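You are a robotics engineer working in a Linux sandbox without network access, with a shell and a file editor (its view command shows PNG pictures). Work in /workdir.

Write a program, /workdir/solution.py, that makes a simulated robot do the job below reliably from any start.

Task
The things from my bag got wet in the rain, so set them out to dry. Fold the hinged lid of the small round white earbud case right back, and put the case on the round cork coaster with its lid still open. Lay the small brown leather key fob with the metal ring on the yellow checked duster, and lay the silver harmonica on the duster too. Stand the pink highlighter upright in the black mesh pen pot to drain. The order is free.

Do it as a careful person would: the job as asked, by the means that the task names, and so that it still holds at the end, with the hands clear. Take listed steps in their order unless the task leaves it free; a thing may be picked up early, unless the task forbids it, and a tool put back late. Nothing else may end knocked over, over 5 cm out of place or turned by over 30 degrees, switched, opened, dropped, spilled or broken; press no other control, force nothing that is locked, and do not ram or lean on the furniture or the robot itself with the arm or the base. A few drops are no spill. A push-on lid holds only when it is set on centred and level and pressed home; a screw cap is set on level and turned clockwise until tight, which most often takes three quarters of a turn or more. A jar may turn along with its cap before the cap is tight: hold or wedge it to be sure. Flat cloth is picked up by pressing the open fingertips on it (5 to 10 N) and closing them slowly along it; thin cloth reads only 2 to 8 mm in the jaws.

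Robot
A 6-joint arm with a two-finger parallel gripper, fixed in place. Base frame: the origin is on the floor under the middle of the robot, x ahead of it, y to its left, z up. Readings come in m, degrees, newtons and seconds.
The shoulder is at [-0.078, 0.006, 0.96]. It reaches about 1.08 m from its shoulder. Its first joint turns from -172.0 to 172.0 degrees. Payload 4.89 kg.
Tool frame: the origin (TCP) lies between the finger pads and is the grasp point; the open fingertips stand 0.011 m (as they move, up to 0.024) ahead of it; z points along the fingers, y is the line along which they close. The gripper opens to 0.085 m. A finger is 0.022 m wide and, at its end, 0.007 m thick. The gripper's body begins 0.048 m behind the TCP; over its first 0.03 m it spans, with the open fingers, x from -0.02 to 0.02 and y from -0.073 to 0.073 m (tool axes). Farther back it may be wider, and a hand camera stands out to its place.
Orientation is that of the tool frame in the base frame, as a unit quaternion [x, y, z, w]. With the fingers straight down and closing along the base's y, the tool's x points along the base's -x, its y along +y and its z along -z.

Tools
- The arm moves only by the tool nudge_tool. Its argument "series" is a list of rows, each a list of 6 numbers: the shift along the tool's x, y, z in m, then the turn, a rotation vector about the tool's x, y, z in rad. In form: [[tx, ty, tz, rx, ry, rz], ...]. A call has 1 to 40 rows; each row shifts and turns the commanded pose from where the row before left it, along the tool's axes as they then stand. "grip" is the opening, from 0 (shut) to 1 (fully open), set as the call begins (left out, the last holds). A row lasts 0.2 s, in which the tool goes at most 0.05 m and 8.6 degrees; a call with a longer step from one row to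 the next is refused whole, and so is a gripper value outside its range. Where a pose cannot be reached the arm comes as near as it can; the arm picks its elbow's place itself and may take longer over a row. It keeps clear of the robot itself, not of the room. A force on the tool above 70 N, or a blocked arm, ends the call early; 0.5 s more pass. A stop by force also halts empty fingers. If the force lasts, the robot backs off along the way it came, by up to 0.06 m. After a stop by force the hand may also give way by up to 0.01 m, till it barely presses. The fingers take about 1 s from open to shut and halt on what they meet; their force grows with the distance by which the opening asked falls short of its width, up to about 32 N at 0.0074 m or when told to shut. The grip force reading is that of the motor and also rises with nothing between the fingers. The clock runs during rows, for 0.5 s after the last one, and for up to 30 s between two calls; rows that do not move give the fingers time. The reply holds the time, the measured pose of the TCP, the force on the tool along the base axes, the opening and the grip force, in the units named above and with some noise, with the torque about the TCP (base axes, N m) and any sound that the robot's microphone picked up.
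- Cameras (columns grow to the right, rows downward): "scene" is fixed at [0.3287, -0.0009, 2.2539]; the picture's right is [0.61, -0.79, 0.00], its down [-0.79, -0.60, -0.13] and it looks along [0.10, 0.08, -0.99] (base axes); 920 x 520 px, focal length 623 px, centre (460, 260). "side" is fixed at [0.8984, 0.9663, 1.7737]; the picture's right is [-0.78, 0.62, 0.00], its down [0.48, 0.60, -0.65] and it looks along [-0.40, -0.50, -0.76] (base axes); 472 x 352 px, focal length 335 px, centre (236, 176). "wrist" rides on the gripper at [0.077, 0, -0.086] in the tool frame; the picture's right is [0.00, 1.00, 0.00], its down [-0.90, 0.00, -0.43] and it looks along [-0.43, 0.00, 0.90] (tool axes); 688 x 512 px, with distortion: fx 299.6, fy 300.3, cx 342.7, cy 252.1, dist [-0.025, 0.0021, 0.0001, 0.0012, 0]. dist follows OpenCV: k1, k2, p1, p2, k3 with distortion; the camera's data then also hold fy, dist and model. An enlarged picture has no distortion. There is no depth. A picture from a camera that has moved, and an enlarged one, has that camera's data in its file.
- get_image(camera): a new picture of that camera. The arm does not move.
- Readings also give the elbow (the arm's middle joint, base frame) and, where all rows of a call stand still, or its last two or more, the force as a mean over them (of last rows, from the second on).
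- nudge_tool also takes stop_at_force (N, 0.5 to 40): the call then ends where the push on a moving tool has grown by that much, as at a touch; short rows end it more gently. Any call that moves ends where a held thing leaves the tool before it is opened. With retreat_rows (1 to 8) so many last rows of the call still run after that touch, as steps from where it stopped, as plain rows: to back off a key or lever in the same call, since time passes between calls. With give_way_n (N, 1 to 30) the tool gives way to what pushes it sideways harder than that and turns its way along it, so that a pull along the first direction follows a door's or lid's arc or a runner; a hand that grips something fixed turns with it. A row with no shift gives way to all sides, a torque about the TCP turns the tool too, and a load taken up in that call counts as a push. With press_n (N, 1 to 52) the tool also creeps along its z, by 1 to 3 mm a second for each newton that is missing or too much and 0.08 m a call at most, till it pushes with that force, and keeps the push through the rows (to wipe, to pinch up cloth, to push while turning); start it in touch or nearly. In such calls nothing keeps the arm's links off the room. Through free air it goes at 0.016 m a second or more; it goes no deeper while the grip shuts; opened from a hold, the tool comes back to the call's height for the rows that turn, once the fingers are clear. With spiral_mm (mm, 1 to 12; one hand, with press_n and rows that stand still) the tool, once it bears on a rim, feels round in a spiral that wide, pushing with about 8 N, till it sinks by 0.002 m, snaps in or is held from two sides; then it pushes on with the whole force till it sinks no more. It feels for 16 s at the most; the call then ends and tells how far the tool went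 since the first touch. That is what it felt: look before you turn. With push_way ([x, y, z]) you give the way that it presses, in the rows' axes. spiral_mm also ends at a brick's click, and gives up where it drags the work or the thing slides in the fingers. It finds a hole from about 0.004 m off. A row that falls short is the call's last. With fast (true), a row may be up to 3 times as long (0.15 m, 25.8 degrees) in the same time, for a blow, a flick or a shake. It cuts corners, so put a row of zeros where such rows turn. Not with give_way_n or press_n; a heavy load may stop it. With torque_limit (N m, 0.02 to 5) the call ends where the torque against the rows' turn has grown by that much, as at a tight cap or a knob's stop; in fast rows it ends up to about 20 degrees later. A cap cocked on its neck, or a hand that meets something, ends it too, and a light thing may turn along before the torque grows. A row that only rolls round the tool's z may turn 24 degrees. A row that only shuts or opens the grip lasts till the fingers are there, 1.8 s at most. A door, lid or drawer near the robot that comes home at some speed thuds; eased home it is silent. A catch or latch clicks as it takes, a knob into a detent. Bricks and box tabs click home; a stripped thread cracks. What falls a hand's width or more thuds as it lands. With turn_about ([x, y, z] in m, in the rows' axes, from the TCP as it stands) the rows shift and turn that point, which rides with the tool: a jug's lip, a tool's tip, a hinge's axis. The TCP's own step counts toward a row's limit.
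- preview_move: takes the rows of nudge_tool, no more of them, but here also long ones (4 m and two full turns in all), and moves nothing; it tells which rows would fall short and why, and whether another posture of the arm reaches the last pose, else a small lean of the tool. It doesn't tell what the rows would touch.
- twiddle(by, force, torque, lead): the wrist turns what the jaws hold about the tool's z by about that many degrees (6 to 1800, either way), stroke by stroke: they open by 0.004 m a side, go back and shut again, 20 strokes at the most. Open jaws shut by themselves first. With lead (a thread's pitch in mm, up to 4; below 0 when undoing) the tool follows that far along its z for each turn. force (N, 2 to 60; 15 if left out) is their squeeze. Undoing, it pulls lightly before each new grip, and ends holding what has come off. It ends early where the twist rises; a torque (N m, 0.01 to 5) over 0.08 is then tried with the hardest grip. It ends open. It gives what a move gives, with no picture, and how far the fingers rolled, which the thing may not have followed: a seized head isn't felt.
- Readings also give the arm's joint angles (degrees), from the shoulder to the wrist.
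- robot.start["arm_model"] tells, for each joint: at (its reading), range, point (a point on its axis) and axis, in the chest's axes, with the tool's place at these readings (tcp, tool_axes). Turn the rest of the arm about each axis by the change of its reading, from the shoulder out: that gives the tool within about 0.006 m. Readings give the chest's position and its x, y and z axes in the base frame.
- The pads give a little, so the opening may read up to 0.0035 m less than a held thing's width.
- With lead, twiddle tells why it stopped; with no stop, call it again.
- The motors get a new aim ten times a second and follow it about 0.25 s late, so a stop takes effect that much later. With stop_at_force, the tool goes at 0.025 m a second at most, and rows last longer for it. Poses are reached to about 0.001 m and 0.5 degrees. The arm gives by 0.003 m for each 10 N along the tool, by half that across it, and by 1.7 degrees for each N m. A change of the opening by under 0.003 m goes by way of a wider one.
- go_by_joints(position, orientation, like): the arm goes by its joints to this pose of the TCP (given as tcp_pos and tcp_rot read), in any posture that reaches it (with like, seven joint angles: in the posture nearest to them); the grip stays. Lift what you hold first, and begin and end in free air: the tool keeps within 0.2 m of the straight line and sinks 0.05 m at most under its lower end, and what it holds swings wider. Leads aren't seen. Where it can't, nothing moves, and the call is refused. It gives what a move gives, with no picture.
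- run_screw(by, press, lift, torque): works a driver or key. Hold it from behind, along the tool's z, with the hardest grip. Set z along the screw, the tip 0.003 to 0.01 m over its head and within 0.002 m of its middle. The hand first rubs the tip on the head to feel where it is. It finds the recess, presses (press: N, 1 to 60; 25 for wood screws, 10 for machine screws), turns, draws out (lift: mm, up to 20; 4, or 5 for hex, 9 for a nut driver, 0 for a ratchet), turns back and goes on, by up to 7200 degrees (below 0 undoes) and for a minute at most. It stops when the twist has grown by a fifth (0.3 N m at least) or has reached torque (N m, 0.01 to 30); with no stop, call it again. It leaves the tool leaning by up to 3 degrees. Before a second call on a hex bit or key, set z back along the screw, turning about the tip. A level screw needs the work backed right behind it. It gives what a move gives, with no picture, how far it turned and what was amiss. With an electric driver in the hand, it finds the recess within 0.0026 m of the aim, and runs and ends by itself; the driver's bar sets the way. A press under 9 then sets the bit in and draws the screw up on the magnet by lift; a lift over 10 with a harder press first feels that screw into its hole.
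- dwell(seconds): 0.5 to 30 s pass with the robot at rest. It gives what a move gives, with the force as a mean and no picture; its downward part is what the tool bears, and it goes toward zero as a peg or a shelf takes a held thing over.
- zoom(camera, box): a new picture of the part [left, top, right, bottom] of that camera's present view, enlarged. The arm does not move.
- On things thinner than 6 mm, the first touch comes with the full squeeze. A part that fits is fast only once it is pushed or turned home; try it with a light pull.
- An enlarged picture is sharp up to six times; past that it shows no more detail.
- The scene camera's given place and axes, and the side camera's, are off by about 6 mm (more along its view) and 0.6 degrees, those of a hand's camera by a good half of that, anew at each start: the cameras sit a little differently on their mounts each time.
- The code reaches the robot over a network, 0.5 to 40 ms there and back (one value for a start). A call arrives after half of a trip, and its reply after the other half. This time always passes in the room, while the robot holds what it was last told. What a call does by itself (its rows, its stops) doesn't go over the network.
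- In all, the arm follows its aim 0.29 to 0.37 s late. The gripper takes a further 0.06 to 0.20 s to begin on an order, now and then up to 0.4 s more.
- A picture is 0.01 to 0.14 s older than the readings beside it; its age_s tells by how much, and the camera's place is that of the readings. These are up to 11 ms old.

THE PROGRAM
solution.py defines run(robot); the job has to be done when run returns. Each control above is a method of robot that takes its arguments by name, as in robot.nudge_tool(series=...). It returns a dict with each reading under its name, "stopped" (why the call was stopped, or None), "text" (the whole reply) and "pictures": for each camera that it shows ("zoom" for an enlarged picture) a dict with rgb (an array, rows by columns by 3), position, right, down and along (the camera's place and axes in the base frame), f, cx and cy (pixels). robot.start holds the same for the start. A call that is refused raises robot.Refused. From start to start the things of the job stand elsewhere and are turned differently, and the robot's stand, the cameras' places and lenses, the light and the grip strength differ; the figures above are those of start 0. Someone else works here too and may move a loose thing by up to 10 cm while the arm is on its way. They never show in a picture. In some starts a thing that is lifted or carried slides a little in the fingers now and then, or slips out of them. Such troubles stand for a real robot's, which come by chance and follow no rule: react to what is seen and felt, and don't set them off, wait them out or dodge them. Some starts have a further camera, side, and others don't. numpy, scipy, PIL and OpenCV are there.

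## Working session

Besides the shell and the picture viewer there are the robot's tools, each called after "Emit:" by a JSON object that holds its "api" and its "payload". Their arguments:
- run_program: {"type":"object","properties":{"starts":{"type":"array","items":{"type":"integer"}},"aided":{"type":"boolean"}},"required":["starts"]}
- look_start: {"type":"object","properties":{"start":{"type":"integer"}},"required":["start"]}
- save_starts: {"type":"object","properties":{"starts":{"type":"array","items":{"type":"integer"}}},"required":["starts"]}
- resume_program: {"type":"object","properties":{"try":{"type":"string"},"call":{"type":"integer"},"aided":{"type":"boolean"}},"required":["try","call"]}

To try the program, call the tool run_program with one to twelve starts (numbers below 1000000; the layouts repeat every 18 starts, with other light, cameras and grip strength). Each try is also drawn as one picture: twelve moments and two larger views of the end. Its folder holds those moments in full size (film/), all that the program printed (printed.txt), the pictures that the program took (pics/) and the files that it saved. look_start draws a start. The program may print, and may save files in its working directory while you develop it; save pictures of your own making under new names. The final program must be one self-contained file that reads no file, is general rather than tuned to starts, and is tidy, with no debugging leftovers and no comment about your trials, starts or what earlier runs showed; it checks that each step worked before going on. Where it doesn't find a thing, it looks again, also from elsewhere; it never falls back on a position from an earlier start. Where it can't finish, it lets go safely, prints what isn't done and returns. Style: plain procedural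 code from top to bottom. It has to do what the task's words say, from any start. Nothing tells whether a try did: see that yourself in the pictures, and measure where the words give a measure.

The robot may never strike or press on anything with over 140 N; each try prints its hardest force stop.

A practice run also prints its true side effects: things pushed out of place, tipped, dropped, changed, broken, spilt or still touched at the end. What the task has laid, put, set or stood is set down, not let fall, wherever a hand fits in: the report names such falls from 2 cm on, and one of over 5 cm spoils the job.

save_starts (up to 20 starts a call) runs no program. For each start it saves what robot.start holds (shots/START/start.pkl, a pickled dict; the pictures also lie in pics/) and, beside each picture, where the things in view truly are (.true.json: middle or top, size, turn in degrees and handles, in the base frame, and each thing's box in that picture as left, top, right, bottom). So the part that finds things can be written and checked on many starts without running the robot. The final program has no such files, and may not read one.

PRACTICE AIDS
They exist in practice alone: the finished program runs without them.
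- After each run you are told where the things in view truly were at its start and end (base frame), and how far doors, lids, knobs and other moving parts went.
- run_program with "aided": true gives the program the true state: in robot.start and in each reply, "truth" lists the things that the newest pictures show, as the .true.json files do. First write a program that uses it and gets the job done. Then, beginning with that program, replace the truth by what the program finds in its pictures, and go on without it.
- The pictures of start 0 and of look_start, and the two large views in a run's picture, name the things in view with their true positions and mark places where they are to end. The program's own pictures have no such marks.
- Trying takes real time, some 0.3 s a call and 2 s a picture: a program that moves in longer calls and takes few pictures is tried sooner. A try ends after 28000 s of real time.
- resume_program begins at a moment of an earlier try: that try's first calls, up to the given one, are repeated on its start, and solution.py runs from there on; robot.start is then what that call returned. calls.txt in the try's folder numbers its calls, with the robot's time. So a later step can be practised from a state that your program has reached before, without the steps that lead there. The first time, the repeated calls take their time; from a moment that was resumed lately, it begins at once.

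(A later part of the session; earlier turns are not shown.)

```bash
cd /workdir/dev; cat p6*.py p9*.py
```

```text
# ---------------------------------------------------------------- looking

def hand_view(robot, points=None, past_load=True):
    """A picture of the hand camera; with points, an enlarged one of the part that shows them."""
    if points is None:
        view = as_view(robot.get_image(camera="wrist")["pictures"]["wrist"])
    else:
        spots = pixels(world.camera, moved(world.camera_tcp @ np.linalg.inv(world.tcp), points))
        size = np.array(world.camera.clear.shape[::-1])
        half = size / 2 * np.clip((np.ptp(spots, axis=0) / size).max(), 1 / 6, 0.9)
        middle = np.clip((spots.min(0) + spots.max(0)) / 2, half, size - half)
        box = [int(edge) for edge in np.r_[middle - half, middle + half]]
        view = as_view(robot.zoom(camera="wrist", box=box)["pictures"]["zoom"])
    remount(view, world.mount)
    for piece in finger_blocks(world.width) + [corners(0.038, 0.04, 0.001) - 0.066 * Z]:
        blank_out(view, moved(world.tcp, piece))
    if world.held and past_load:
        blank_out(view, moved(world.tcp @ world.held.pose, load_points(world.held)))
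    keep(view)  #DEV
    return view


def camera_at(eye, yaw, pitch=0, roll=0):
    """The tool pose that puts the hand camera at a point; `yaw` is the side on which it rides."""
    return shift(eye) @ turn(Z, yaw) @ POINTING_DOWN @ turn(X, roll) @ turn(Y, pitch) @ shift(-CAMERA)


def on_arc(bearing, radius, height):
    return np.r_[world.base[:2], world.desk + height] + turn(Z, bearing)[:3, 0] * radius


def sweep(robot, bearings, radius, height, outward):
    """Pictures from an arc round the robot, with the picture's long side across the arc."""
    side = 1 if bearings[-1] > bearings[0] else -1
    views = []
    for bearing in bearings:
        eye = on_arc(bearing, radius, height)
        travel(robot, camera_at(eye, bearing + 90 * side, 10, -outward * side), grip=1)
        views.append(hand_view(robot))
    return views


def tilted_views(robot):
    """Pictures with the hand camera turned and tilted in all directions."""
    views = []
    for number, bearing in enumerate(np.linspace(70, 30, 9)):
        way = np.radians(100 * number)
        travel(robot, camera_at(on_arc(bearing, 0.58, 0.44), bearing + 90 + 22 * number,
                                12 + 26 * np.cos(way), 25 * np.sin(way)))
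        views.append(hand_view(robot))
    return views


def survey(robot):
    """Look over the desk; calibrate the hand camera and measure the desk's height the first time."""
    rows = [sweep(robot, np.linspace(90, 10, 10), 0.62, 0.5, 20),
            sweep(robot, np.linspace(20, 90, 12), 0.76, 0.4, 0)]
    if not world.overview:
        world.wood = wood_shades(rows[0] + rows[1])
        world.mount = camera_mount(rows[0] + rows[1] + tilted_views(robot))
        for view in rows[0] + rows[1]:
            remount(view, world.mount)
    points = surface_points(stereo_pairs(rows[0]) + stereo_pairs(rows[1]))
    if not world.overview:
        levels = []
        for view in rows[1]:
            some = points[None, ::len(points) // 30000 + 1]
            rgb, shown = sample(view, some)
            levels.append(some[shown & (np.abs(against_wood(rgb, world.wood)) < (0.04, 0.05, 0.3)).all(2), 2])
        world.desk = np.median(np.concatenate(levels))
        log("desk", world.desk, world.wood[100, :2], world.wood[100, 2])  #DEV
    world.heights[:] = 0
    add_to_map(points)
    clear_known_things()
    world.overview = rows[0] + rows[1]
    return world.overview


def viewpoints(spot, slant):
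    """Three poses from which the hand camera looks down on a spot; none if it is out of reach."""
    bearing = heading(spot - world.base)
    for extra, side in itertools.product((0, 5, -5, 10, -10, 15, -15, 20, -20, 25, 30), (180, 100, 260)):
        frame = shift(spot) @ turn(Z, bearing + side)
        back = 0.39 * np.tan(np.radians(9 + slant + extra))
        poses = [camera_at(moved(frame, np.array([back + x, y, 0.39])), bearing + side, -slant - extra)
                 for x, y in ((-0.025, -0.05), (0.05, 0), (-0.025, 0.05))]
        if all(joints_for(pose) is not None for pose in poses):
            return poses
    return []


def scan(robot, name, spot, slant=0):
    """Look at a spot from three sides: whole pictures, enlarged ones and the surface points."""
    poses = viewpoints(spot, slant)
    if not poses:
        raise RuntimeError(f"the hand camera cannot be brought over the {name}")
    half = {FOB: 0.055, CASE: 0.065}.get(name, 0.085)
    frame = shift(spot + Z * LOOKS[name].top / 2) @ turn(Z, heading(spot - world.base))
    seen = SimpleNamespace(wide=[], close=[])
    for pose in poses:
        travel(robot, pose)
        if world.width < FULL_OPENING - 0.005 and not world.held:
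            set_opening(robot, FULL_OPENING, 1)
        seen.wide.append(hand_view(robot))
        if name != DUSTER:
            seen.close.append(hand_view(robot, moved(frame, corners(half, half, 0))))
    seen.points = surface_points(stereo_pairs(seen.wide + seen.wide[:1]))
    return seen


def ground_level(points, name, pose, lid):
    """The height of what a thing stands on: the coaster, or else the low surface points round it."""
    if name != COASTER and COASTER in world.things:
        coaster = world.things[COASTER].pose[:3, 3]
        if np.linalg.norm((middle_of(name, pose) - coaster)[:2]) < 0.045:
            return coaster[2] + LOOKS[COASTER].top
    body = moved(pose, body_points(name, lid))
    around = footprint(body, 0.024) & ~footprint(body, 0.008)
    levels = points[around[cells(points)] & (np.abs(points[:, 2] - world.desk - 0.003) < 0.008), 2]
    return np.median(levels) if len(levels) > 30 else world.desk


def colour_shares(name, views, fit):
    """How well the views have a thing's colour within its outline, and just outside it."""
    body = {FOB: leather() / 1000, POT: ring(0.0385, 0.004)}.get(name, body_points(name, fit.lid))
    within, around = [np.zeros(1)], [np.zeros(1)]
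    for view in views:
        zones = np.zeros_like(view.clear)
        for zone, margin in enumerate((0.016, 0.005, 0), 1):
            grown = np.vstack(moved(fit.pose, body) + ring(margin, 0, 8)[:, None])
            cv2.fillConvexPoly(zones, cv2.convexHull(np.int32(pixels(view, grown))), zone)
        within.append(likeness(name, view.rgb[zones * view.clear == 3], world.wood))
        around.append(likeness(name, view.rgb[zones * view.clear == 1], world.wood))
    return np.concatenate(within).mean(), np.concatenate(around).mean()


def believable(name, views, fit):
    within, around = colour_shares(name, views, fit)
    log("fit", name, fit.pose[:3, 3], heading(fit.pose[:3, 0]), "lean %.0f" % lean(fit.pose[:3, 2]), "lid", fit.lid, "around %.2f" % around, "score %.2f" % fit.score, "colour %.2f" % within, error(name, fit))  #DEV
    sketch(name, views, fit)  #DEV
    return fit.score + (within - around) / 4 > 0.6 and (within > 0.12 or fit.score > 0.7)


def fit_duster(views, spot):
    """The duster's middle and outline, if the views show it whole near a spot."""
    step = 0.002
    grid = level_grid(spot, 280, step)
    yellow = mosaic(views, grid, lambda rgb: likeness(DUSTER, rgb, world.wood))
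    patches, _ = ndimage.label(cv2.GaussianBlur(yellow, (0, 0), 2) > 0.4)
    sizes = np.bincount(patches.ravel(), minlength=2)[1:]
    cloth = ndimage.binary_fill_holes(patches == sizes.argmax() + 1)
    log("duster", cloth.sum() * step ** 2, grid[cloth].mean(0))  #DEV
    if cloth.sum() * step ** 2 < 0.025 or np.linalg.norm(grid[cloth].mean(0) - spot) > 0.04:
        return None
    return SimpleNamespace(pose=shift(grid[cloth].mean(0)), lid=0,
                           outline=grid[cloth & ~ndimage.binary_erosion(cloth)])


def fit_thing(name, seen, spot):
    """A thing's pose in a scan of a spot, or None if it is not there."""
    if name == DUSTER:
        return fit_duster(seen.wide, spot)
    fits = []
    for fallen in (False, True) if name == CASE else (False,):
        for pose, lid, doubt in rough_fits(name, seen.close, spot, resting_poses(name, fallen), 0.04):
            level = ground_level(seen.points, name, pose, lid)
            sight = seen.close[1].eye - pose[:3, 3]
            pose = shift(sight * (level - spot[2]) / sight[2]) @ pose
            fit = refined(name, seen.close, pose, lid, ANYHOW if fallen else ON_DESK)
            fits.append((fit.score - doubt, fit))
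        fit = max(fits, key=lambda entry: entry[0])[1]
        if fit.score > 0.72:
            break
    return fit if believable(name, seen.close, fit) else None


def further_views(robot, nearby):
    """One set of pictures after another in which to search for a thing."""
    if nearby:
        yield nearby
    else:
        yield world.overview
    yield survey(robot)
    yield [as_view(robot.get_image(camera="scene")["pictures"]["scene"], fixed=True)]


def note_place(name, pose):
    world.last_place[name] = np.r_[middle_of(name, pose)[:2], world.desk + 0.002]


def look_for(robot, name, spot):
    """Scan a spot for a thing and note it down if it is there."""
    seen = scan(robot, name, spot)
    seen.fit = fit_thing(name, seen, spot)
    if seen.fit:
        world.things[name] = seen.fit
        world.measured.add(name)
        note_place(name, seen.fit.pose)
    add_to_map(seen.points)
    clear_known_things()
    return seen


def locate(robot, name):
    """Find and measure a thing: where it was last, else near there, else anywhere."""
    if name in world.measured:
        return
    tried, nearby = [], []
    if name in world.last_place:
        seen = look_for(robot, name, world.last_place[name])
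        if seen.fit:
            return
        nearby = seen.wide
        world.things.pop(name, None)
    for views in further_views(robot, nearby):
        for spot in likely_spots(name, views):
            if sum(np.linalg.norm(spot - other) < 0.02 for other in tried) < 2 and viewpoints(spot, 0):
                tried.append(spot)
                if look_for(robot, name, spot).fit:
                    return
    raise LookupError(f"the {name} was not found")


def still_there(robot, name):
    """Check from where the hand now is that a thing has not been moved, and correct its place."""
    thing = world.things[name]
    if name == DUSTER:
        rgb, shown = sample(hand_view(robot), level_grid(thing.pose[:3, 3], 35, 0.005))
        log("duster there", shown.mean(), (likeness(DUSTER, rgb[shown], world.wood) > 0.3).mean())  #DEV
        return shown.any() and (likeness(DUSTER, rgb[shown], world.wood) > 0.3).mean() > 0.7
    margin = corners(0.015, 0.015, 0)[:, None]
    views = [hand_view(robot, np.vstack(thing_points(name) + margin))]
    fit = refined(name, views, thing.pose, thing.lid, ON_DESK)
    believable(name, views, fit)  #DEV
    if fit.score < 0.48 or gap(fit.pose, thing.pose)[0] > 0.006:
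        return False
    world.things[name] = fit
    return True


def pivots(held):
    """The poses, in the tool's frame, into which a held thing may swing between the pads."""
    contact = Z * (fingertip(world.width) - 0.007)
    return np.array([turn(Y, angle, contact) @ held.pose for angle in range(-90, 91, 5)])


def fit_in_hand(view, held):
    """How a held thing sits in the tool's frame, from a picture of the hand camera."""
    # The search runs in a frame that has the thing at its origin and the camera straight above.
    middle = moved(world.tcp, Z * fingertip(world.width))
    up = unit(view.eye - middle)
    across = unit(np.cross(world.tcp[:3, 1], up))
    frame = shift(middle)
    frame[:3, :3] = np.c_[across, np.cross(up, across), up]
    frame = shift(Z * LOOKS[held.name].level) @ np.linalg.inv(frame)
    view.eye, view.axes, tool = moved(frame, view.eye), frame[:3, :3] @ view.axes, frame @ world.tcp
    ways = [(poses, held.lid, 0.04) for poses in np.array_split(tool @ pivots(held), 12)]
    guesses = [(tool @ held.pose, lid, 0) for lid in np.arange(held.lid, -1, -7)[:5]]
    guesses += rough_fits(held.name, [view], np.zeros(3), ways, 0.016)
    fits = [(refined(held.name, [view], pose, lid, IN_HAND[held.name]), doubt) for pose, lid, doubt in guesses]
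    fit = max(fits, key=lambda entry: entry[0].score - entry[1])[0]
    fit.pose = np.linalg.inv(tool) @ fit.pose
    return fit




import pickle, time, os
_L = open("log.txt", "w"); _T = {}; _K = []; _S = []; _t = [0, 0]; _first = {}
def _f(a):
    if isinstance(a, np.ndarray): return str(np.round(a.astype(float), 4 if abs(a).max() < 3 else 1).tolist()).replace(" ", "")
    if isinstance(a, (float, np.floating)): return "%.4g" % a
    return str(a)
def log(*a): print("#%d %.0fs" % tuple(_t), *map(_f, a), file=_L, flush=True)
def _case(T):
    t, l = T[CASE], T[CASE + " lid"]; y = -unit(np.array(l['axis'], float)); c = np.array(t['centre'])
    a = unit(np.cross(y, (.3, .2, .9))); B = np.eye(4); B[:3, :3] = np.c_[a, y, np.cross(a, y)]
    Ps = [shift(c) @ B @ turn(Y, k) @ shift(-.0135 * Z) for k in np.arange(0, 360, .5)]
    return min(Ps, key=lambda P: np.linalg.norm(moved(P, HINGE) - l['pivot']) ** 2 * 1e6 + (lean(P[:3, 2]) - t['tilt']) ** 2)
def _true(n):
    t = _T[n]; P = shift(t['centre']) @ turn(Z, t['yaw'])
    if n == CASE and t['tilt'] > 1: return _case(_T)
    return P @ {CASE: shift([0, 0, -.0135]) @ turn(Z, -90), FOB: shift([0, .013, 0]), COASTER: shift([0, 0, -.003]), POT: shift([0, 0, -.049])}.get(n, np.eye(4))
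def error(n, fit):
    if n not in _T: return ""
    P = _true(n)
    return "ERR " + _f(np.round((fit.pose - P)[:3, 3] * 1000, 1)) + " %.1f tilt %s" % (wrapped(heading(fit.pose[:3, 0]) - heading(P[:3, 0])) * (n not in (POT, COASTER)), _T[n]['tilt']) + (" lid %s" % _T.get(CASE + " lid", {}).get("now") if n == CASE else "")
def keep(view):
    d = dict(vars(view)); d['rgb'] = cv2.imencode('.jpg', view.rgb, [1, 97, cv2.IMWRITE_JPEG_SAMPLING_FACTOR, cv2.IMWRITE_JPEG_SAMPLING_FACTOR_444])[1]; d['clear'] = cv2.imencode('.png', view.clear)[1]
    d.update(call=_t[0], tcp=world.tcp, width=world.width, truth=dict(_T), held=world.held and dict(vars(world.held)), things={k: dict(vars(v)) for k, v in world.things.items()}); _K.append(d)
def sketch(n, views, f, size=240):
    v = views[0]; uv = pixels(v, visible_edges(n, f.pose, f.lid, v.eye)[0])
    c = (uv.min(0) + uv.max(0)) / 2; k = size / (1.3 * np.ptp(uv, axis=0).max())
    im = v.rgb.copy(); im[..., 2][v.clear == 0] |= 96
    im = cv2.warpAffine(im, np.array([[k, 0, size / 2 - k * c[0]], [0, k, size / 2 - k * c[1]]]), (size, size))
    for p in (uv - c) * k + size / 2: cv2.circle(im, tuple(np.int32(p * 8)), 5, (0, 255, 0), -1, cv2.LINE_AA, 3)
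    cv2.putText(im, "#%d %.2f" % (_t[0], f.score), (3, 14), 0, .5, (0, 255, 255), 1); _S.append(im)
def inhand(robot, tag):
    h = world.held; world.held = None
    v = hand_view(robot, np.vstack(moved(world.tcp @ h.pose, load_points(h)) + corners(.012, .012, .012)[:, None])); world.held = h; _K[-1]['held'] = dict(vars(h)); _K[-1]['tag'] = tag
    f = SimpleNamespace(pose=world.tcp @ h.pose, lid=h.lid, score=0)
    log("inhand", tag, world.width, error(h.name, f))
    if tag == "arrived": sketch(h.name, [v], f)
class _Proxy:
    def __init__(s, r): s.r = r; s.start = r.start; s.Refused = r.Refused; s.note(r.start)
    def note(s, r):
        _t[1] = r.get("t", _t[1])
        for t in r.get("truth") or []:
            n = t["name"]
            if n in _T and n != "aa battery" and "lid" not in n and np.linalg.norm(np.subtract(t["centre"], _T[n]["centre"])) > .006 and not (getattr(world, "held", None) and world.held.name == n) and (n in getattr(world, "things", {}) or n not in getattr(world, "handled", ())):
                log("MOVED", n, _T[n]["centre"], _T[n].get("yaw"), t["centre"], t.get("yaw"), t.get("tilt"), "last seen", _T[n]["call"], "tcp", world.tcp[:3, 3])
            _T[n] = dict(t, call=_t[0])
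        for l in r["text"].split("\n"):
            if "sound" in l or "hear" in l or "thud" in l: log("SOUND", l)
        return r
    def __getattr__(s, k):
        def call(**kw):
            _t[0] += 1
            if _t[0] > 2500: raise SystemError("too many calls")
            return s.note(getattr(s.r, k)(**kw))
        return call
_run = run
def run(robot):
    try: _run(_Proxy(robot))
    finally:
        log("cpu", time.process_time(), "undone", world.undone, {n: (_T[n]["centre"], _T[n]["tilt"]) for n in GOALS if n in _T})
        pickle.dump(dict(views=_K, world={k: v for k, v in vars(world).items() if k not in ("overview",)}), open("data.pkl", "wb"))
        _S.extend([np.zeros((240, 240, 3), np.uint8)] * (-len(_S) % 8))
        if _S: cv2.imwrite("fits.jpg", np.vstack([np.hstack(_S[i:i + 8]) for i in range(0, len(_S), 8)])[..., ::-1])
        h = obstacles(); c = cv2.applyColorMap(np.uint8(np.sqrt(np.clip(h / .25, 0, 1)) * 255), cv2.COLORMAP_TURBO); c[~world.solid & (h == 0)] = 128
        cv2.imwrite("map.png", cv2.resize(c[310:620, 290:600][::-1], None, fx=2, fy=2, interpolation=cv2.INTER_NEAREST))
```

```bash
cd /workdir/dev; cat p7*.py
```

```text
# ---------------------------------------------------------------- choosing grasps and set-downs

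HOVER = 0.07
GOALS = {HARMONICA: DUSTER, FOB: DUSTER, PEN: POT, CASE: COASTER}
CASE_WIDTH = 0.038
SLACK, TIGHT_SLACK = 0.016, 0.009
OPEN_ENOUGH = LID_OPEN - 5


def load_points(held):
    """Points of a held thing, close enough together for checking its clearance."""
    points = body_points(held.name, held.lid)
    points = points[::len(points) // 60 + 1]
    return np.vstack([points * (share, 1, 1) for share in (1, 0.7, 0.4, 0.1)])


def pinch(point, depth, width, yaw, pitch, roll=0):
    """The tool pose whose pads meet a thing at a point and end `depth` lower than it."""
    pose = turn(Z, yaw) @ POINTING_DOWN @ turn(X, roll) @ turn(Y, pitch)
    pad = moved(pose, np.array([(x, 0, fingertip(width) - back) for x in np.linspace(-0.011, 0.011, 23)
                                for back in np.linspace(0, 0.03, 31)]))
    level = pad[:, 2].min() + depth
    contact = pad[np.abs(pad[:, 2] - level) < 0.001].mean(0)
    return shift(point - np.r_[contact[:2], level]) @ pose


def option(cost, tool, width, slack=SLACK):
    """A pose of the tool with the pads on either side of a thing, and what speaks against it."""
    return SimpleNamespace(cost=cost, tool=tool, width=width, opening=width + slack)


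def grasps(name, pose):
    """The ways to grip a thing that lies in a pose."""
    centre, length, top = middle_of(name, pose), pose[:3, 0], pose[:3, 2]
    yaw = heading(length)

    def grasp(cost, point, depth, width, *angles):
        return option(cost, pinch(point, depth, width, *angles), width)

    if name == HARMONICA:
        return [grasp(50 * abs(along) + abs(pitch) / 40 + abs(roll) / 5, centre + along * length,
                      0.0065 - abs(roll) / 4000, 0.028, yaw + flip, pitch, roll)
                for along in (0, -0.012, 0.012, -0.024, 0.024) for flip in (0, 180)
                for pitch in (0, -15, 15, -30, 30, 45) for roll in (0, -8, 8, -16, 16)]
    if name == FOB:
        # The leather is gripped end to end, or else across the end that is clear of the ring.
        holds = [(abs(skew) / 15, 0, 0.046, 90 + skew) for skew in (0, -12, 12, -24, 24, -32, 32)]
        holds += [(3 + abs(skew) / 8, -0.018, 0.027, skew) for skew in (0, -12, 12)]
        return [grasp(cost + abs(pitch) / 30 + abs(roll) / 2, centre + along * length, 0.003, width,
                      yaw + flip + skew, pitch, roll)
                for cost, along, width, skew in holds for flip in (0, 180)
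                for pitch in (0, -12, 12, -24, 24, -33, 33, -40, 42, 50) for roll in (0, -3, 3)]
    if name == PEN:
        # Gripped near one end with the fingers slanting toward the other, it can be swung upright.
        return [grasp(abs(slant - 45) / 20 + 0.4 * (end < 0) + 0.5 * (side < 0) + 30 * (along - 0.034) + abs(roll) / 4,
                      centre + end * along * length, 0.0075, 0.017, heading(-end * side * length), side * slant, roll)
                for end in (1, -1) for along in (0.034, 0.045) for roll in (0, -8, 8)
                for side, slant in ((1, 45), (1, 55), (1, 35), (1, 25), (-1, 30))]
    if lean(top) > 20:
        # The hand leans part of the way with a case that lies: clear of the lid, and able to stand it up.
        return [grasp(abs(bias) / 15 + 1.5 * (flip < 0) + abs(roll) / 4, centre, 0.01, CASE_WIDTH,
                      heading(-flip * top), flip * (0.64 * lean(top) + bias), roll)
                for roll in (0, -8, 8, -16, 16) for flip in (1, -1) for bias in (0, -8, -16, -24, -32)]
    return [grasp(abs(pitch) / 30 + abs(roll) / 5 + abs(skew) / 10, centre, 0.013, CASE_WIDTH,
                  yaw + flip + skew, pitch, roll)
            for flip in (0, 180) for skew in (0, -15, 15, -30, 30, -50, 50)
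            for pitch in (0, -12, 12, -24, 24, 36) for roll in (0, -5, 5, -10, 10)]


def pose_cost(room, pose, opening):
    """What speaks against a pose of the hand: little room or little reach; infinite if it is barred."""
    points = moved(pose, hand_points(opening))
    free = clearance(room, points)
    behind_pads = hand_points(opening)[:, 2] < -0.02
    if free < 0.002 or points[behind_pads, 2].min() < world.desk + 0.01:
        return np.inf
    joints = joints_for(pose)
    if joints is None or arm_clearance(room, joints) < 0.012:
        return np.inf
    if joints_for(shift(HOVER * Z) @ pose, 0.3, joints) is None:
        return np.inf
    return 0.02 / free + abs(joints[6]) / 400 + 8 / joints[3]


def ranked(room, options):
    """The best possible ones among the options, with the costs of their poses added, in order."""
    possible = []
    for entry in sorted(options, key=lambda entry: entry.cost):
        if len(possible) >= 40 and entry.cost > min(other.cost for other in possible):
            break
        entry.cost += pose_cost(room, entry.tool, entry.opening)
        if np.isfinite(entry.cost):
            possible.append(entry)
    return sorted(possible, key=lambda entry: entry.cost)


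def lid_swings(case, lid):
    """The ways to fold the lid back, gripping it by its sides: (cost, tool poses).

    The swing goes on past the lid's stop, so that the case leans back on its heel.
    """
    side = moved(case @ turn(-Y, lid, HINGE), Z * HINGE[2])
    rim = moved(case, HINGE)[2]
    grip_point = np.r_[side[:2], max(rim + 0.0075, side[2])]
    motions = [turn(-Y, angle, HINGE) for angle in np.linspace(0, LID_OPEN - lid, 19)]
    motions += [turn(-Y, angle, HEEL) @ motions[-1] for angle in (5, 10)]
    motions = [shift(0.002 * Z * (number > 0)) @ case @ motion @ np.linalg.inv(case)
               for number, motion in enumerate(motions)]
    return [(abs(bias) / 30, motions @ pinch(grip_point, 0.0055, CASE_WIDTH, heading(flip * case[:3, 0]),
                                             12 + bias - flip * (LID_OPEN + 10 - lid) / 2))
            for flip in (1, -1) for bias in (0, -8, 8, -16, 16, -24, 24)]


def best_swing(room, case, lid):
    """The cost and the number of the best way to fold the lid back."""
    costs = [cost + max(pose_cost(room, pose, CASE_WIDTH + SLACK) for pose in poses[::10])
             for cost, poses in lid_swings(case, lid)]
    return min(costs), int(np.argmin(costs))


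def regrip_cost(room, case):
    """What it would cost to pick the open case up again, were it to roll on to its back."""
    choices = [ranked(room, grasps(CASE, case @ turn(Z, swerve) @ turn(-Y, 55, HEEL))[:3]) for swerve in (-25, 25)]
    return np.mean([min([entry.cost for entry in options] + [8]) for options in choices])


def set_downs(room, held):
    """The possible ways to set a held thing down at its goal, the best first."""
    goal = world.things[GOALS[held.name]].pose[:3, 3]
    options = []
    for yaw in range(0, 360, 15):
        frame = shift(goal) @ turn(Z, yaw)
        if held.name == PEN:
            lower_end = np.sign(held.pose[2, 0])
            across = (np.linalg.inv(held.pose) @ turn(Z, 90))[:3, 0]
            upright = turn(Y, 90 * lower_end) @ turn(X, -np.degrees(np.arctan2(across[2], across[1])))
            options.append((0, frame @ shift(0.066 * Z) @ upright))
        elif held.name == CASE and held.lid >= OPEN_ENOUGH:
            # Let go on its toe it would rock over backward, so it is set down heel first.
            pose = frame @ shift(LOOKS[COASTER].top * Z + 0.006 * X)
            options.append((regrip_cost(room, pose), pose @ turn(-Y, 0.6)))
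        elif held.name == CASE:
            # Until its lid is folded, the case needs room behind it, and room for the hand's swing.
            pose = frame @ shift(LOOKS[COASTER].top * Z + 0.02 * X)
            options.append((min(20, best_swing(room, pose, min(held.lid, 80))[0]) + regrip_cost(room, pose), pose))
        else:
            others = [thing_points(name) for name in (FOB, HARMONICA) if name in world.things and name != held.name]
            for flip in (0, 180):
                pose = frame @ shift(0.04 * Y) @ turn(Z, flip) @ held.rest
                points = moved(pose, load_points(held))
                apart = min([cKDTree(other).query(points)[0].min() for other in others] + [0.05])
                inside = cKDTree(thing_points(DUSTER)).query(points)[0].min()
                options.append((0.1 / (apart + 0.001) + 0.05 / min(inside + 0.001, 0.05), pose))
    return ranked(room, [option(cost, pose @ np.linalg.inv(held.pose), held.width) for cost, pose in options])


def as_held(name, tool, width):
    """A thing as it will sit in the hand: the pads centre it and turn it square to themselves."""
    thing = world.things[name]
    pose = np.linalg.inv(tool) @ thing.pose
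    contact = middle_of(name, pose)
    if name != FOB:
        up = tool[2, :3]
        pose = turn(unit(np.cross(Y, up)), np.degrees(np.arcsin(up[1])), contact) @ pose
    lying = turn(Z, -heading(thing.pose[:3, 0])) @ placed_at(thing.pose, np.zeros(3))
    rest = shift(-Z * moved(lying, body_points(name, thing.lid))[:, 2].min()) @ lying
    return SimpleNamespace(name=name, lid=thing.lid, pose=shift(-contact[1] * Y) @ pose, rest=rest,
                           origin=thing.pose, grasp=tool, width=width)


def choose_grasp(name):
    """The best grasp of a thing from which it can also be set down at its goal."""
    room = surroundings(name)
    goal_room = surroundings(name, GOALS[name])
    options = grasps(name, world.things[name].pose)
    for grasp in options:
        grasp.cost += sum(np.dot(gap(grasp.tool, failed), (1000, 1)) < 15 for failed in world.failed_grasps)
    options += [option(grasp.cost + 2, grasp.tool, grasp.width, TIGHT_SLACK) for grasp in options]
    for grasp in ranked(room, options):
        if set_downs(goal_room, as_held(name, grasp.tool, grasp.width)):
            log("grasp", name, grasp.cost, "open", grasp.opening, grasp.tool[:3, 3], "z", grasp.tool[:3, 2], "y", grasp.tool[:3, 1], joints_for(grasp.tool), clearance(room, moved(grasp.tool, hand_points(grasp.opening))))  #DEV
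            return grasp
    raise LookupError(f"no way was found to grip the {name}")


def choose_set_down(held):
    """The best tool pose for setting the held thing down at its goal."""
    options = set_downs(surroundings(GOALS[held.name]), held)
    if not options:
        raise RuntimeError(f"there is no room for the hand at the {GOALS[held.name]}")
    tool = min(options, key=lambda entry: entry.cost + abs(joints_for(entry.tool)[6] - world.joints[6]) / 200).tool
    log("place", held.name, options[0].cost, tool[:3, 3], "z", tool[:3, 2], "x", tool[:3, 0], joints_for(tool))  #DEV
    return tool


# ---------------------------------------------------------------- handling

def holding(width):
    """Whether the fingers are closed on something of about this width."""
    return 0.65 * width < world.width < width + 0.007


def confirm_hold():
    if not holding(world.held.width):
        raise RuntimeError(f"the {world.held.name} slipped out of the fingers")


def confirm_place(robot, name):
    if not still_there(robot, name):
        raise RuntimeError(f"the {name} is no longer where it was seen")


def sits_as_before(robot):
    """Check that the held thing has not slid in the fingers; if it has, note how it now sits."""
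    confirm_hold()
    held = world.held
    if held.name not in IN_HAND:
        return True
    swept = np.vstack([moved(pose, load_points(held)) for pose in world.tcp @ pivots(held)])
    fit = fit_in_hand(hand_view(robot, swept, past_load=False), held)
    change = np.linalg.inv(held.pose) @ fit.pose
    axis = X if held.name == PEN else Z
    tilt = np.degrees(np.arccos(min(1, axis @ change[:3, :3] @ axis)))
    slide = np.linalg.norm(middle_of(held.name, fit.pose) - middle_of(held.name, held.pose))
    log("sits", held.name, fit.score, "tilt", tilt, "slide", slide, "lid", fit.lid, "SLID" * int(max(tilt, slide * 1000) > (10 if held.name == PEN else 5)), error(held.name, SimpleNamespace(pose=world.tcp @ held.pose)))  #DEV
    if fit.score < 0.58:
        return False
    if max(tilt, 1000 * slide) > (10 if held.name == PEN else 5):
        held.pose = fit.pose
        return False
    return True


def rise(robot, height=HOVER):
    return follow(robot, [shift(height * Z) @ world.aim], step=0.012, pause=1)


def pick_up(robot, name):
    grasp = choose_grasp(name)
    world.failed_grasps.append(grasp.tool)
    on_thing = np.linalg.inv(world.things[name].pose) @ grasp.tool
    travel(robot, shift(HOVER * Z) @ grasp.tool, grip=grasp.opening / FULL_OPENING)
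    confirm_place(robot, name)
    tool = world.things[name].pose @ on_thing
    if name in (FOB, PEN):
        # Thin things are gripped right down at the desk, so feel for it.
        swing = (fingertip(grasp.width) - fingertip(grasp.opening)) * -tool[2, 2]
        touched = lower_to(robot, shift(-(swing + 0.006) * Z) @ tool, 3)
        short = world.aim[2, 3] + swing - tool[2, 3] - abs(tool[2, 1]) * grasp.opening / 2
        log("touch", touched, short, world.tcp[2, 3] - world.aim[2, 3])  #DEV
        if short > 0.005:
            raise RuntimeError(f"the fingers met something beside the {name}")
        rise(robot, swing + 0.001 if touched else swing + 0.003)
    elif lower_to(robot, tool) and world.aim[2, 3] - tool[2, 3] > 0.003:
        raise RuntimeError(f"the fingers met something beside the {name}")
    confirm_place(robot, name)
    set_opening(robot, grasp.width + 0.005, 1)
    set_opening(robot, 0, 3)
    log("width", world.width)  #DEV
    if not holding(grasp.width):
        raise RuntimeError(f"the fingers did not close on the {name}")
    world.held = as_held(name, world.tcp, grasp.width)
    del world.things[name]
    if not rise(robot, 0.02) or not holding(grasp.width):
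        raise RuntimeError(f"the {name} did not come up with the hand")
    world.failed_grasps.pop()


def put_down(robot, tool):
    """Lower the held thing until it stands, with the tool about at this pose, and let it go."""
    name = world.held.name
    touched = lower_to(robot, shift(-0.012 * Z) @ tool, 3)
    short = world.aim[2, 3] - tool[2, 3]
    log("down", touched, short, world.width)  #DEV
    confirm_hold()
    if not touched or short > 0.025:
        raise RuntimeError(f"the {name} did not come to rest where it should")
    if name == CASE and sits_as_before(robot):
        # The open case only just balances, so its foot has to lie quite flat when it is let go.
        press_down(robot, 12)
        press_down(robot, 2)
    inhand(robot, "down")  #DEV
    let_go(robot)


def let_go(robot):
    """Open the fingers gently and draw the hand out upward."""
    held, world.held = world.held, None
    width = world.width
    if held:
        pose = world.tcp @ held.pose
        world.things[held.name] = SimpleNamespace(pose=pose, lid=held.lid)
        note_place(held.name, pose)
    set_opening(robot, width + 0.005, 4)
    set_opening(robot, width + SLACK)
    rise(robot)


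def carry_to_goal(robot):
    goal = GOALS[world.held.name]
    sits_as_before(robot)
    for _ in range(3):
        tool, seen_at = choose_set_down(world.held), world.things[goal].pose[:3, 3]
        travel(robot, shift((LOOKS[goal].top + 0.022) * Z) @ tool)
        if sits_as_before(robot):
            break
    confirm_place(robot, goal)
    tool = shift(world.things[goal].pose[:3, 3] - seen_at) @ tool
    lower_to(robot, shift((0.75 * LOOKS[goal].top + 0.004) * Z) @ tool, 3)
    confirm_hold()
    confirm_place(robot, goal)
    put_down(robot, tool)


def fold_lid_back(robot):
    """Grip the lid by its sides and swing it round its hinge to the stop."""
    case = world.things[CASE]
    number = best_swing(surroundings(CASE, COASTER), case.pose, case.lid)[1]
    first = lid_swings(case.pose, case.lid)[number][1][0]
    log("swing", number)  #DEV
    travel(robot, shift(0.045 * Z) @ first, grip=(CASE_WIDTH + SLACK) / FULL_OPENING)
    confirm_place(robot, CASE)
    case = world.things[CASE]
    poses = lid_swings(case.pose, case.lid)[number][1]
    if lower_to(robot, poses[0]):
        raise RuntimeError("the fingers met something beside the lid")
    set_opening(robot, CASE_WIDTH + 0.004, 1)
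    set_opening(robot, CASE_WIDTH - 0.005, 3)
    log("lid width", world.width)  #DEV
    if world.width < CASE_WIDTH - 0.004:
        raise RuntimeError("the fingers did not close on the lid")
    follow(robot, poses[1:], pause=1, stop_at_force=15)
    let_go(robot)
    case.pose, case.lid = case.pose @ turn(-Y, 45, HEEL), LID_OPEN
    note_place(CASE, case.pose)


def take_back(robot):
    """Bring the held thing over the place that it came from, lying as it did there if the hand can."""
    held = world.held
    tool = held.origin @ np.linalg.inv(held.pose)
    if not np.isfinite(pose_cost(surroundings(), tool, held.width + TIGHT_SLACK)):
        tool = held.grasp
    lowest = moved(tool @ held.pose, load_points(held))[:, 2].min()
    rise(robot, 0.01)
    travel(robot, shift((world.desk + 0.025 - lowest) * Z) @ tool)


def recover(robot):
    """After a step has failed: put back what is held, or else set it down on the spot, and draw back."""
    set_opening(robot, 0 if world.held else world.width + 0.004)
    if world.held and holding(world.held.width):
        with contextlib.suppress(RuntimeError, robot.Refused):
            take_back(robot)
    if world.held and holding(world.held.width):
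        lower_to(robot, shift((world.desk - world.aim[2, 3]) * Z) @ world.aim, 3)
        let_go(robot)
    if world.held:
        note_place(world.held.name, world.tcp @ world.held.pose)
        world.held = None
    rise(robot, max(0, world.desk + 0.1 - world.aim[2, 3]))


# ---------------------------------------------------------------- checking

def pen_stands_in_pot(robot):
    """Whether the highlighter passes through the pot's mouth, seen aslant from three sides."""
    pot = world.things[POT].pose[:3, 3]
    mouth = pot + Z * (LOOKS[POT].top - 0.01)
    grid = level_grid(mouth, 90, 0.001)
    pink = np.linalg.norm(grid - mouth, axis=2) < 0.04
    for view in scan(robot, POT, pot, slant=18).close:
        pink &= against_wood(sample(view, grid)[0], world.wood) @ (1, -1, 0) > 0.25
    log("pink", pink.sum())  #DEV
    if not 60 < pink.sum() < 1500:
        return False
    world.things[PEN] = SimpleNamespace(pose=shift(grid[pink].mean(0) - 0.024 * Z) @ turn(Y, 90), lid=0)
    return True


def is_in_place(robot, name):
    """Look at a thing and at its goal, and tell whether it is there."""
    goal = GOALS[name]
    locate(robot, goal)
    middle = world.things[goal].pose[:3, 3]
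    if name == PEN:
        if PEN in world.handled and pen_stands_in_pot(robot):
            return True
        locate(robot, PEN)
        return False
    locate(robot, name)
    thing = world.things[name]
    if name == CASE:
        stands = np.linalg.norm((thing.pose[:3, 3] - middle)[:2]) < 0.03 and lean(thing.pose[:3, 2]) < 10
        return stands and (thing.lid >= OPEN_ENOUGH
                           or np.isfinite(best_swing(surroundings(CASE, COASTER), thing.pose, thing.lid)[0]))
    outline = cv2.convexHull(np.float32(thing_points(DUSTER)[:, :2]))
    return all(cv2.pointPolygonTest(outline, (float(x), float(y)), True) > 0.008 for x, y, _ in thing_points(name))


def set_out(robot, name):
    """Work on one thing until it is seen to be right; tell whether it was right from the first."""
    troubles = 0
    for step in itertools.count():
        try:
            placed = is_in_place(robot, name)
            if placed and (name != CASE or world.things[CASE].lid >= OPEN_ENOUGH):
                world.undone.pop(name, None)
                return step == 0
            world.undone[name] = "its lid is not folded right back" if placed else "it is not set in its place"
            if step == 10 or troubles == 4:
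                return False
            world.handled.add(name)
            world.measured.discard(name)
            if placed:
                fold_lid_back(robot)
            else:
                pick_up(robot, name)
                carry_to_goal(robot)
        except (RuntimeError, robot.Refused) as trouble:
            log("TROUBLE", name, trouble)  #DEV
            troubles += 1
            world.undone[name] = str(trouble)
            world.measured -= {name, GOALS[name]}
            recover(robot)
            if step == 10 or troubles > 4:
                return False
        except LookupError as trouble:
            world.undone[name] = str(trouble)
            return False


# ---------------------------------------------------------------- the job

def begin(robot):
    start = robot.start
    take_readings(start)
    world.aim, world.steady = world.tcp, 15
    world.arm, world.chest = start["arm_model"], np.array(start["chest position"])
    world.base = world.chest + world.arm["point"][0]
    world.camera, world.camera_tcp = as_view(start["pictures"]["wrist"]), world.tcp
    world.mount = np.zeros(6)
    world.desk = 0.75  # A usual desk, until it is measured.
    world.heights = np.zeros((CELLS, CELLS), np.float32)
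    world.solid = np.zeros((CELLS, CELLS), bool)
    world.overview, world.failed_grasps = [], []
    world.things, world.last_place = {}, {}
    world.held, world.handled, world.measured = None, set(), set()
    world.undone = {name: "not begun" for name in GOALS}


def run(robot):
    begin(robot)
    for _ in range(4):
        try:
            if world.undone:
                survey(robot)
            for name in (CASE, FOB, PEN, POT, COASTER):
                if name not in world.last_place:
                    with contextlib.suppress(LookupError):
                        locate(robot, name)
            # The job is done once a whole round finds nothing left to do.
            if all([set_out(robot, name) for name in GOALS]):
                break
        except (RuntimeError, ValueError, cv2.error, robot.Refused):
            log("TROUBLE outside", __import__("traceback").format_exc())  #DEV
            with contextlib.suppress(RuntimeError, robot.Refused):
                recover(robot)
        world.measured.clear()
    for name, reason in world.undone.items():
        print(f"Not done: {name}: {reason}")
```

```bash
cd /workdir/dev; for f in lib.py ed.py rep.py mkx.py t6.py t11.py t16.py x10.py; do echo "=== $f"; cat $f; done; ls ../runs | tail -40 | tr '\n' ' '; df -h /workdir | tail -1
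```

```text
=== lib.py
import glob,pickle,sys,time
src=''.join(open(f).read() for f in sorted(glob.glob('/workdir/dev/p[0-8]_*.py')))
exec(compile(src,'sol','exec'))
open('/tmp/sol_concat.py','w').write(src)
np.set_printoptions(precision=4,suppress=True,linewidth=170)
def log(*a): print(*a)
def error(*a): return ''
def sketch(*a): pass
from common import save,grid as tile
def load_run(d):
    D=pickle.load(open(glob.glob(f'/workdir/runs/{d}*/data.pkl')[0],'rb'))
    vars(world).update(D['world'])
    if len(D['views'])>21: world.wood=wood_shades([V(d) for d in D['views'][:22]])
    return D['views']
def V(d):
    v=SimpleNamespace(**d); v.rgb=cv2.imdecode(d['rgb'],1); v.clear=cv2.imdecode(d['clear'],0); return v
def true_pose(n,T):
    t=T[n]; P=shift(t['centre'])@turn(Z,t['yaw'])
    return P@{CASE: shift([0,0,-.0135])@turn(Z,-90),FOB:shift([0,.013,0]),COASTER:shift([0,0,-.003]),POT:shift([0,0,-.049])}.get(n,np.eye(4))
def unmount(v,m):
    v.axes=v.axes@cv2.Rodrigues(-m[3:])[0]; v.eye=v.eye-v.axes@m[:3]
def crop(v,pts,size=300,k0=1.25,over=None):
    uv=pixels(v,pts); c=(uv.min(0)+uv.max(0))/2; k=size/(k0*np.ptp(uv,axis=0).max())
    im=cv2.warpAffine(v.rgb,np.array([[k,0,size/2-k*c[0]],[0,k,size/2-k*c[1]]]),(size,size),flags=cv2.INTER_CUBIC)
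    if over is not None:
        for p in (pixels(v,over)-c)*k+size/2: cv2.circle(im,tuple(np.int32(p*8)),5,(0,255,0),-1,cv2.LINE_AA,3)
    return im
def scan_at(D,call):
    ds=[d for d in D if call-12<d['call']<=call][-6:]
    return SimpleNamespace(wide=[V(d) for d in ds[0::2]],close=[V(d) for d in ds[1::2]],truth=ds[-1]['truth'])
def fits_in(run):
    import re
    out=[];last=0
    for l in open(glob.glob(f'/workdir/runs/{run}*/log.txt')[0]):
        if l[0]!='#': continue
        m=re.match(r'#(\d+) \S+ fit (\D+) (\[\S+\]).*score (\S+) colour (\S+)(?: ERR \[(\S+)\] (\S+))?',l); c=int(l.split()[0][1:])
        if m: out.append(SimpleNamespace(call=c,name=m[2],pos=np.array(eval(m[3])),score=float(m[4]),ok=bool(m[6]) and np.linalg.norm(eval(m[6]))<8,scan=c-last>=10,line=l))
        last=c
    return out
def overview(D):
    vs=[V(d) for d in D[:22]]
    for v in vs: remount(v,world.mount)
    return vs
def mapim(h=None):
    h = obstacles() if h is None else h; c = cv2.applyColorMap(np.uint8(np.sqrt(np.clip(h / .25, 0, 1)) * 255), cv2.COLORMAP_TURBO); c[~world.solid & (h == 0)] = 128
    return cv2.resize(c[340:590, 340:580][::-1,:,::-1], None, fx=1.6, fy=1.6, interpolation=cv2.INTER_NEAREST)
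exec(open('/workdir/dev/p9_dev.py').read().split('def _true(')[0].split('flush=True)')[1])
def with_points(s):
    s.points=surface_points(stereo_pairs(s.wide+s.wide[:1])); return s
true_case=_case
=== ed.py
def sub(f,a,b,n=1):
    s=open('/workdir/dev/'+f).read()
    assert s.count(a)>=1,(f,a)
    assert n!=1 or s.count(a)==1,(f,a,s.count(a))
    open('/workdir/dev/'+f,'w').write(s.replace(a,b))
def setdef(f,name,text):
    import re
    s=open('/workdir/dev/'+f).read()
    m=re.search(r'^def %s\(.*?(?=\n\n\n|\Z)'%name,s,re.S|re.M); assert m,(f,name)
    t=text.strip('\n')
    s=s[:m.start()]+t+s[m.end():] if t else s[:m.start()]+s[m.end()+3:]
    if not s.endswith('\n'): s+='\n'
    open('/workdir/dev/'+f,'w').write(s)
=== rep.py
import sys,glob,re
for pat in sys.argv[1:]:
  for f in sorted(glob.glob(f'/workdir/runs/{pat}*/log.txt')):
    print('==',f.split('/')[-2]); L=open(f).read().split('\n')
    print('  grasps',''.join(l.split()[3][0].upper() if 'highl' not in l else 'P' for l in L if re.match(r'#\S+ \S+ grasp ',l)),'swings',sum(' swing ' in l for l in L),'spots',sum(' spot ' in l for l in L), [l.split(' {')[0] for l in L if ' cpu ' in l])
    for l in L:
        if re.search('TROUBLE|SLID|SOUND|preview|Error',l) or ('MOVED' in l and 'earbud' not in l) or (' short ' in l and 'as much as was asked' not in l): print('  ',l[:170])
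=== mkx.py
import sys,glob,pickle,base64,zlib,numpy as np
run,exp=sys.argv[1:3]
w=pickle.load(open(glob.glob(f'/workdir/runs/{run}*/data.pkl')[0],'rb'))['world']
w={k:w[k] for k in 'mount desk wood arm chest base camera camera_tcp heights solid things last_place'.split()}
w['camera'].rgb=None; w['heights']=np.float32(np.round(w['heights']*1000)/1000)
src=''.join(open(f).read() for f in sorted(glob.glob('/workdir/dev/p[0-9]_*.py')))
src+='''
import base64,zlib
def begin(robot):
    vars(world).update(pickle.loads(zlib.decompress(base64.b64decode(%r))))
    take_readings(robot.dwell(seconds=.5)); world.aim, world.steady = world.tcp, 3
    world.overview=[]; world.held, world.handled, world.measured = None, set(), set(); world.undone={}
'''%base64.b64encode(zlib.compress(pickle.dumps(w)))+open(exp).read()+'\n_run=exp\n'
open('/workdir/solution.py','w').write(src); compile(src,'s','exec'); print(len(src))
=== t6.py
from lib import *
rng=np.random.default_rng(0); ims=[]
for run in sys.argv[1:]:
    D=load_run(run)
    for d in D:
        if d.get('tag') in('arrived','lifted','down') and d['held']['name'] in IN_HAND:
            h=SimpleNamespace(**d['held']); world.tcp=d['tcp']; world.width=d['width']; P=h.pose; out=''
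            for k in range(3):
                if k: h.pose=shift(rng.uniform(-.006,.006,3)*(1,0,1))@turn(Y,rng.uniform(-40,40),Z*.016)@P
                t0=time.time(); f=fit_in_hand(V(d),h)
                out+=' | %.2f %4.1f %4.1f'%(f.score,1000*np.linalg.norm(middle_of(h.name,f.pose)-middle_of(h.name,P)),gap(f.pose,P)[1] if h.name not in(PEN,CASE) else np.degrees(np.arccos(min(1,f.pose[:3,2*(h.name==CASE)]@P[:3,2*(h.name==CASE)]))))
                if k==0 and d['tag']=='arrived': v=V(d); e=visible_edges(h.name,world.tcp@f.pose,f.lid,v.eye)[0]; ims.append(crop(v,e,300,over=e))
            print(run[-2:],d['call'],'%12s %8s'%(h.name,d['tag']),out,'%.1fs'%(time.time()-t0))
ims=(ims*2)[:8]
cv2.imwrite('/tmp/a.png',np.vstack([np.hstack(ims[i:i+4]) for i in (0,4)])[...,::-1])
=== t11.py
exec(open('lib.py').read())
ims=[]
for run,calls in (('021_start51',(247,306)),('021_start48',(283,)),('021_start53',(283,)),('021_start44',(322,494))):
    D=load_run(run)
    for d in D:
        if d['call'] in calls:
            v=V(d); world.tcp,world.width=d['tcp'],d['width']; h0=SimpleNamespace(**d['held'])
            f=fit_in_hand(V(d),h0); P=world.tcp@f.pose
            v.rgb[...,2][v.clear==0]|=96
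            ims.append(crop(v,np.vstack([moved(Q,body_points(h0.name,f.lid)) for Q in (P,world.tcp@h0.pose)]),400,1.15,visible_edges(h0.name,P,f.lid,v.eye)[0]))
ims+=[ims[0]*0]*(-len(ims)%3)
cv2.imwrite('/tmp/v.png',np.vstack([np.hstack(ims[i:i+3]) for i in range(0,len(ims),3)])[...,::-1])
=== t16.py
exec(open('t10.py').read().split("if __name__")[0])
for k in range(18):
    if not setup(k): continue
    c=world.things[CASE].pose
    for n in (FOB,PEN,HARMONICA): del world.things[n]
    room=surroundings(CASE,COASTER)
    print(k,'r %.2f rel %.0f'%(np.linalg.norm((c[:3,3]-world.base)[:2]),wrapped(heading(c[:3,0])-heading(c[:3,3]-world.base))),'swing %.1f %d'%best_swing(room,c,30),'regrip %.1f'%regrip_cost(room,c),'any yaw',sum(np.isfinite(best_swing(room,c@turn(Z,y),30)[0]) for y in range(0,360,30)))
=== x10.py
def exp(robot):
    begin(robot)
    def tr(tag):
        r=robot.get_image(camera="wrist"); t=_T[CASE]; P=_true(CASE); l=_T[CASE+' lid']
        log('X',tag,'t',t['tilt'],t['centre'],'l',l['now'],'w',world.width,'coaster',_T[COASTER]['centre'])
        world.things[CASE]=SimpleNamespace(pose=P,lid=l['now']); return world.things[CASE]
    c=tr('now')
    for k,N in enumerate((0,3,6,10,4,8)):
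        if lean(c.pose[:3,2])>10: return
        c.pose[2,3]=.756; yaw=heading(c.pose[:3,0])
        if c.lid>1:
            T=pinch(moved(c.pose,np.array([0,0,.04])),.001,.001,yaw,0)
            follow(robot,[shift(.06*Z)@T,shift(.025*Z)@T],grip=0,pause=3); lower_to(robot,T,3); rise(robot,.03); c=tr('shut')
            if lean(c.pose[:3,2])>10: return
        c.pose[2,3]=.756
        T=pinch(moved(c.pose,np.array([0,0,.034])),.0055,.038,yaw,0)
        follow(robot,[shift(.035*Z)@T],grip=.054/.085,pause=4); follow(robot,[T],step=.02,pause=1); set_opening(robot,.042,1); set_opening(robot,0,3); tr('grip')
        B=np.linalg.inv(c.pose)
        if N: press_down(robot,N)
        A=world.aim
        poses=[c.pose@turn(-Y,a,HINGE)@B@A for a in np.linspace(0,24,13)]
        o=dict(press_n=N,push_way=(-A[2,:3]).tolist()) if N else {}
        r=robot.nudge_tool(series=rows_through(poses),**o); take_readings(r); world.aim=world.tcp; tr('N%d %s dz %.4f'%(N,r['wrist_force'],(world.tcp-poses[-1])[2,3]))
        set_opening(robot,.044,3); set_opening(robot,.054,2); rise(robot,.04); c=tr('free')
004_start22 004_start23 004_start24 004_start25 004_start26 005_start26 006_start34 007_start36 007_start37 007_start38 007_start39 007_start40 007_start41 008_start40 009_start40 010_start40 011_start40 012_start40 013_start40 014_start40 015_start40 016_start40 017_start42 017_start43 017_start44 017_start45 017_start46 017_start47 018_start40 019_start42 020_start47 021_start43 021_start44 021_start48 021_start49 021_start50 021_start51 021_start53 021_start57 022_start40 /dev/vda        252G  7.0G   75G   9% /
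```

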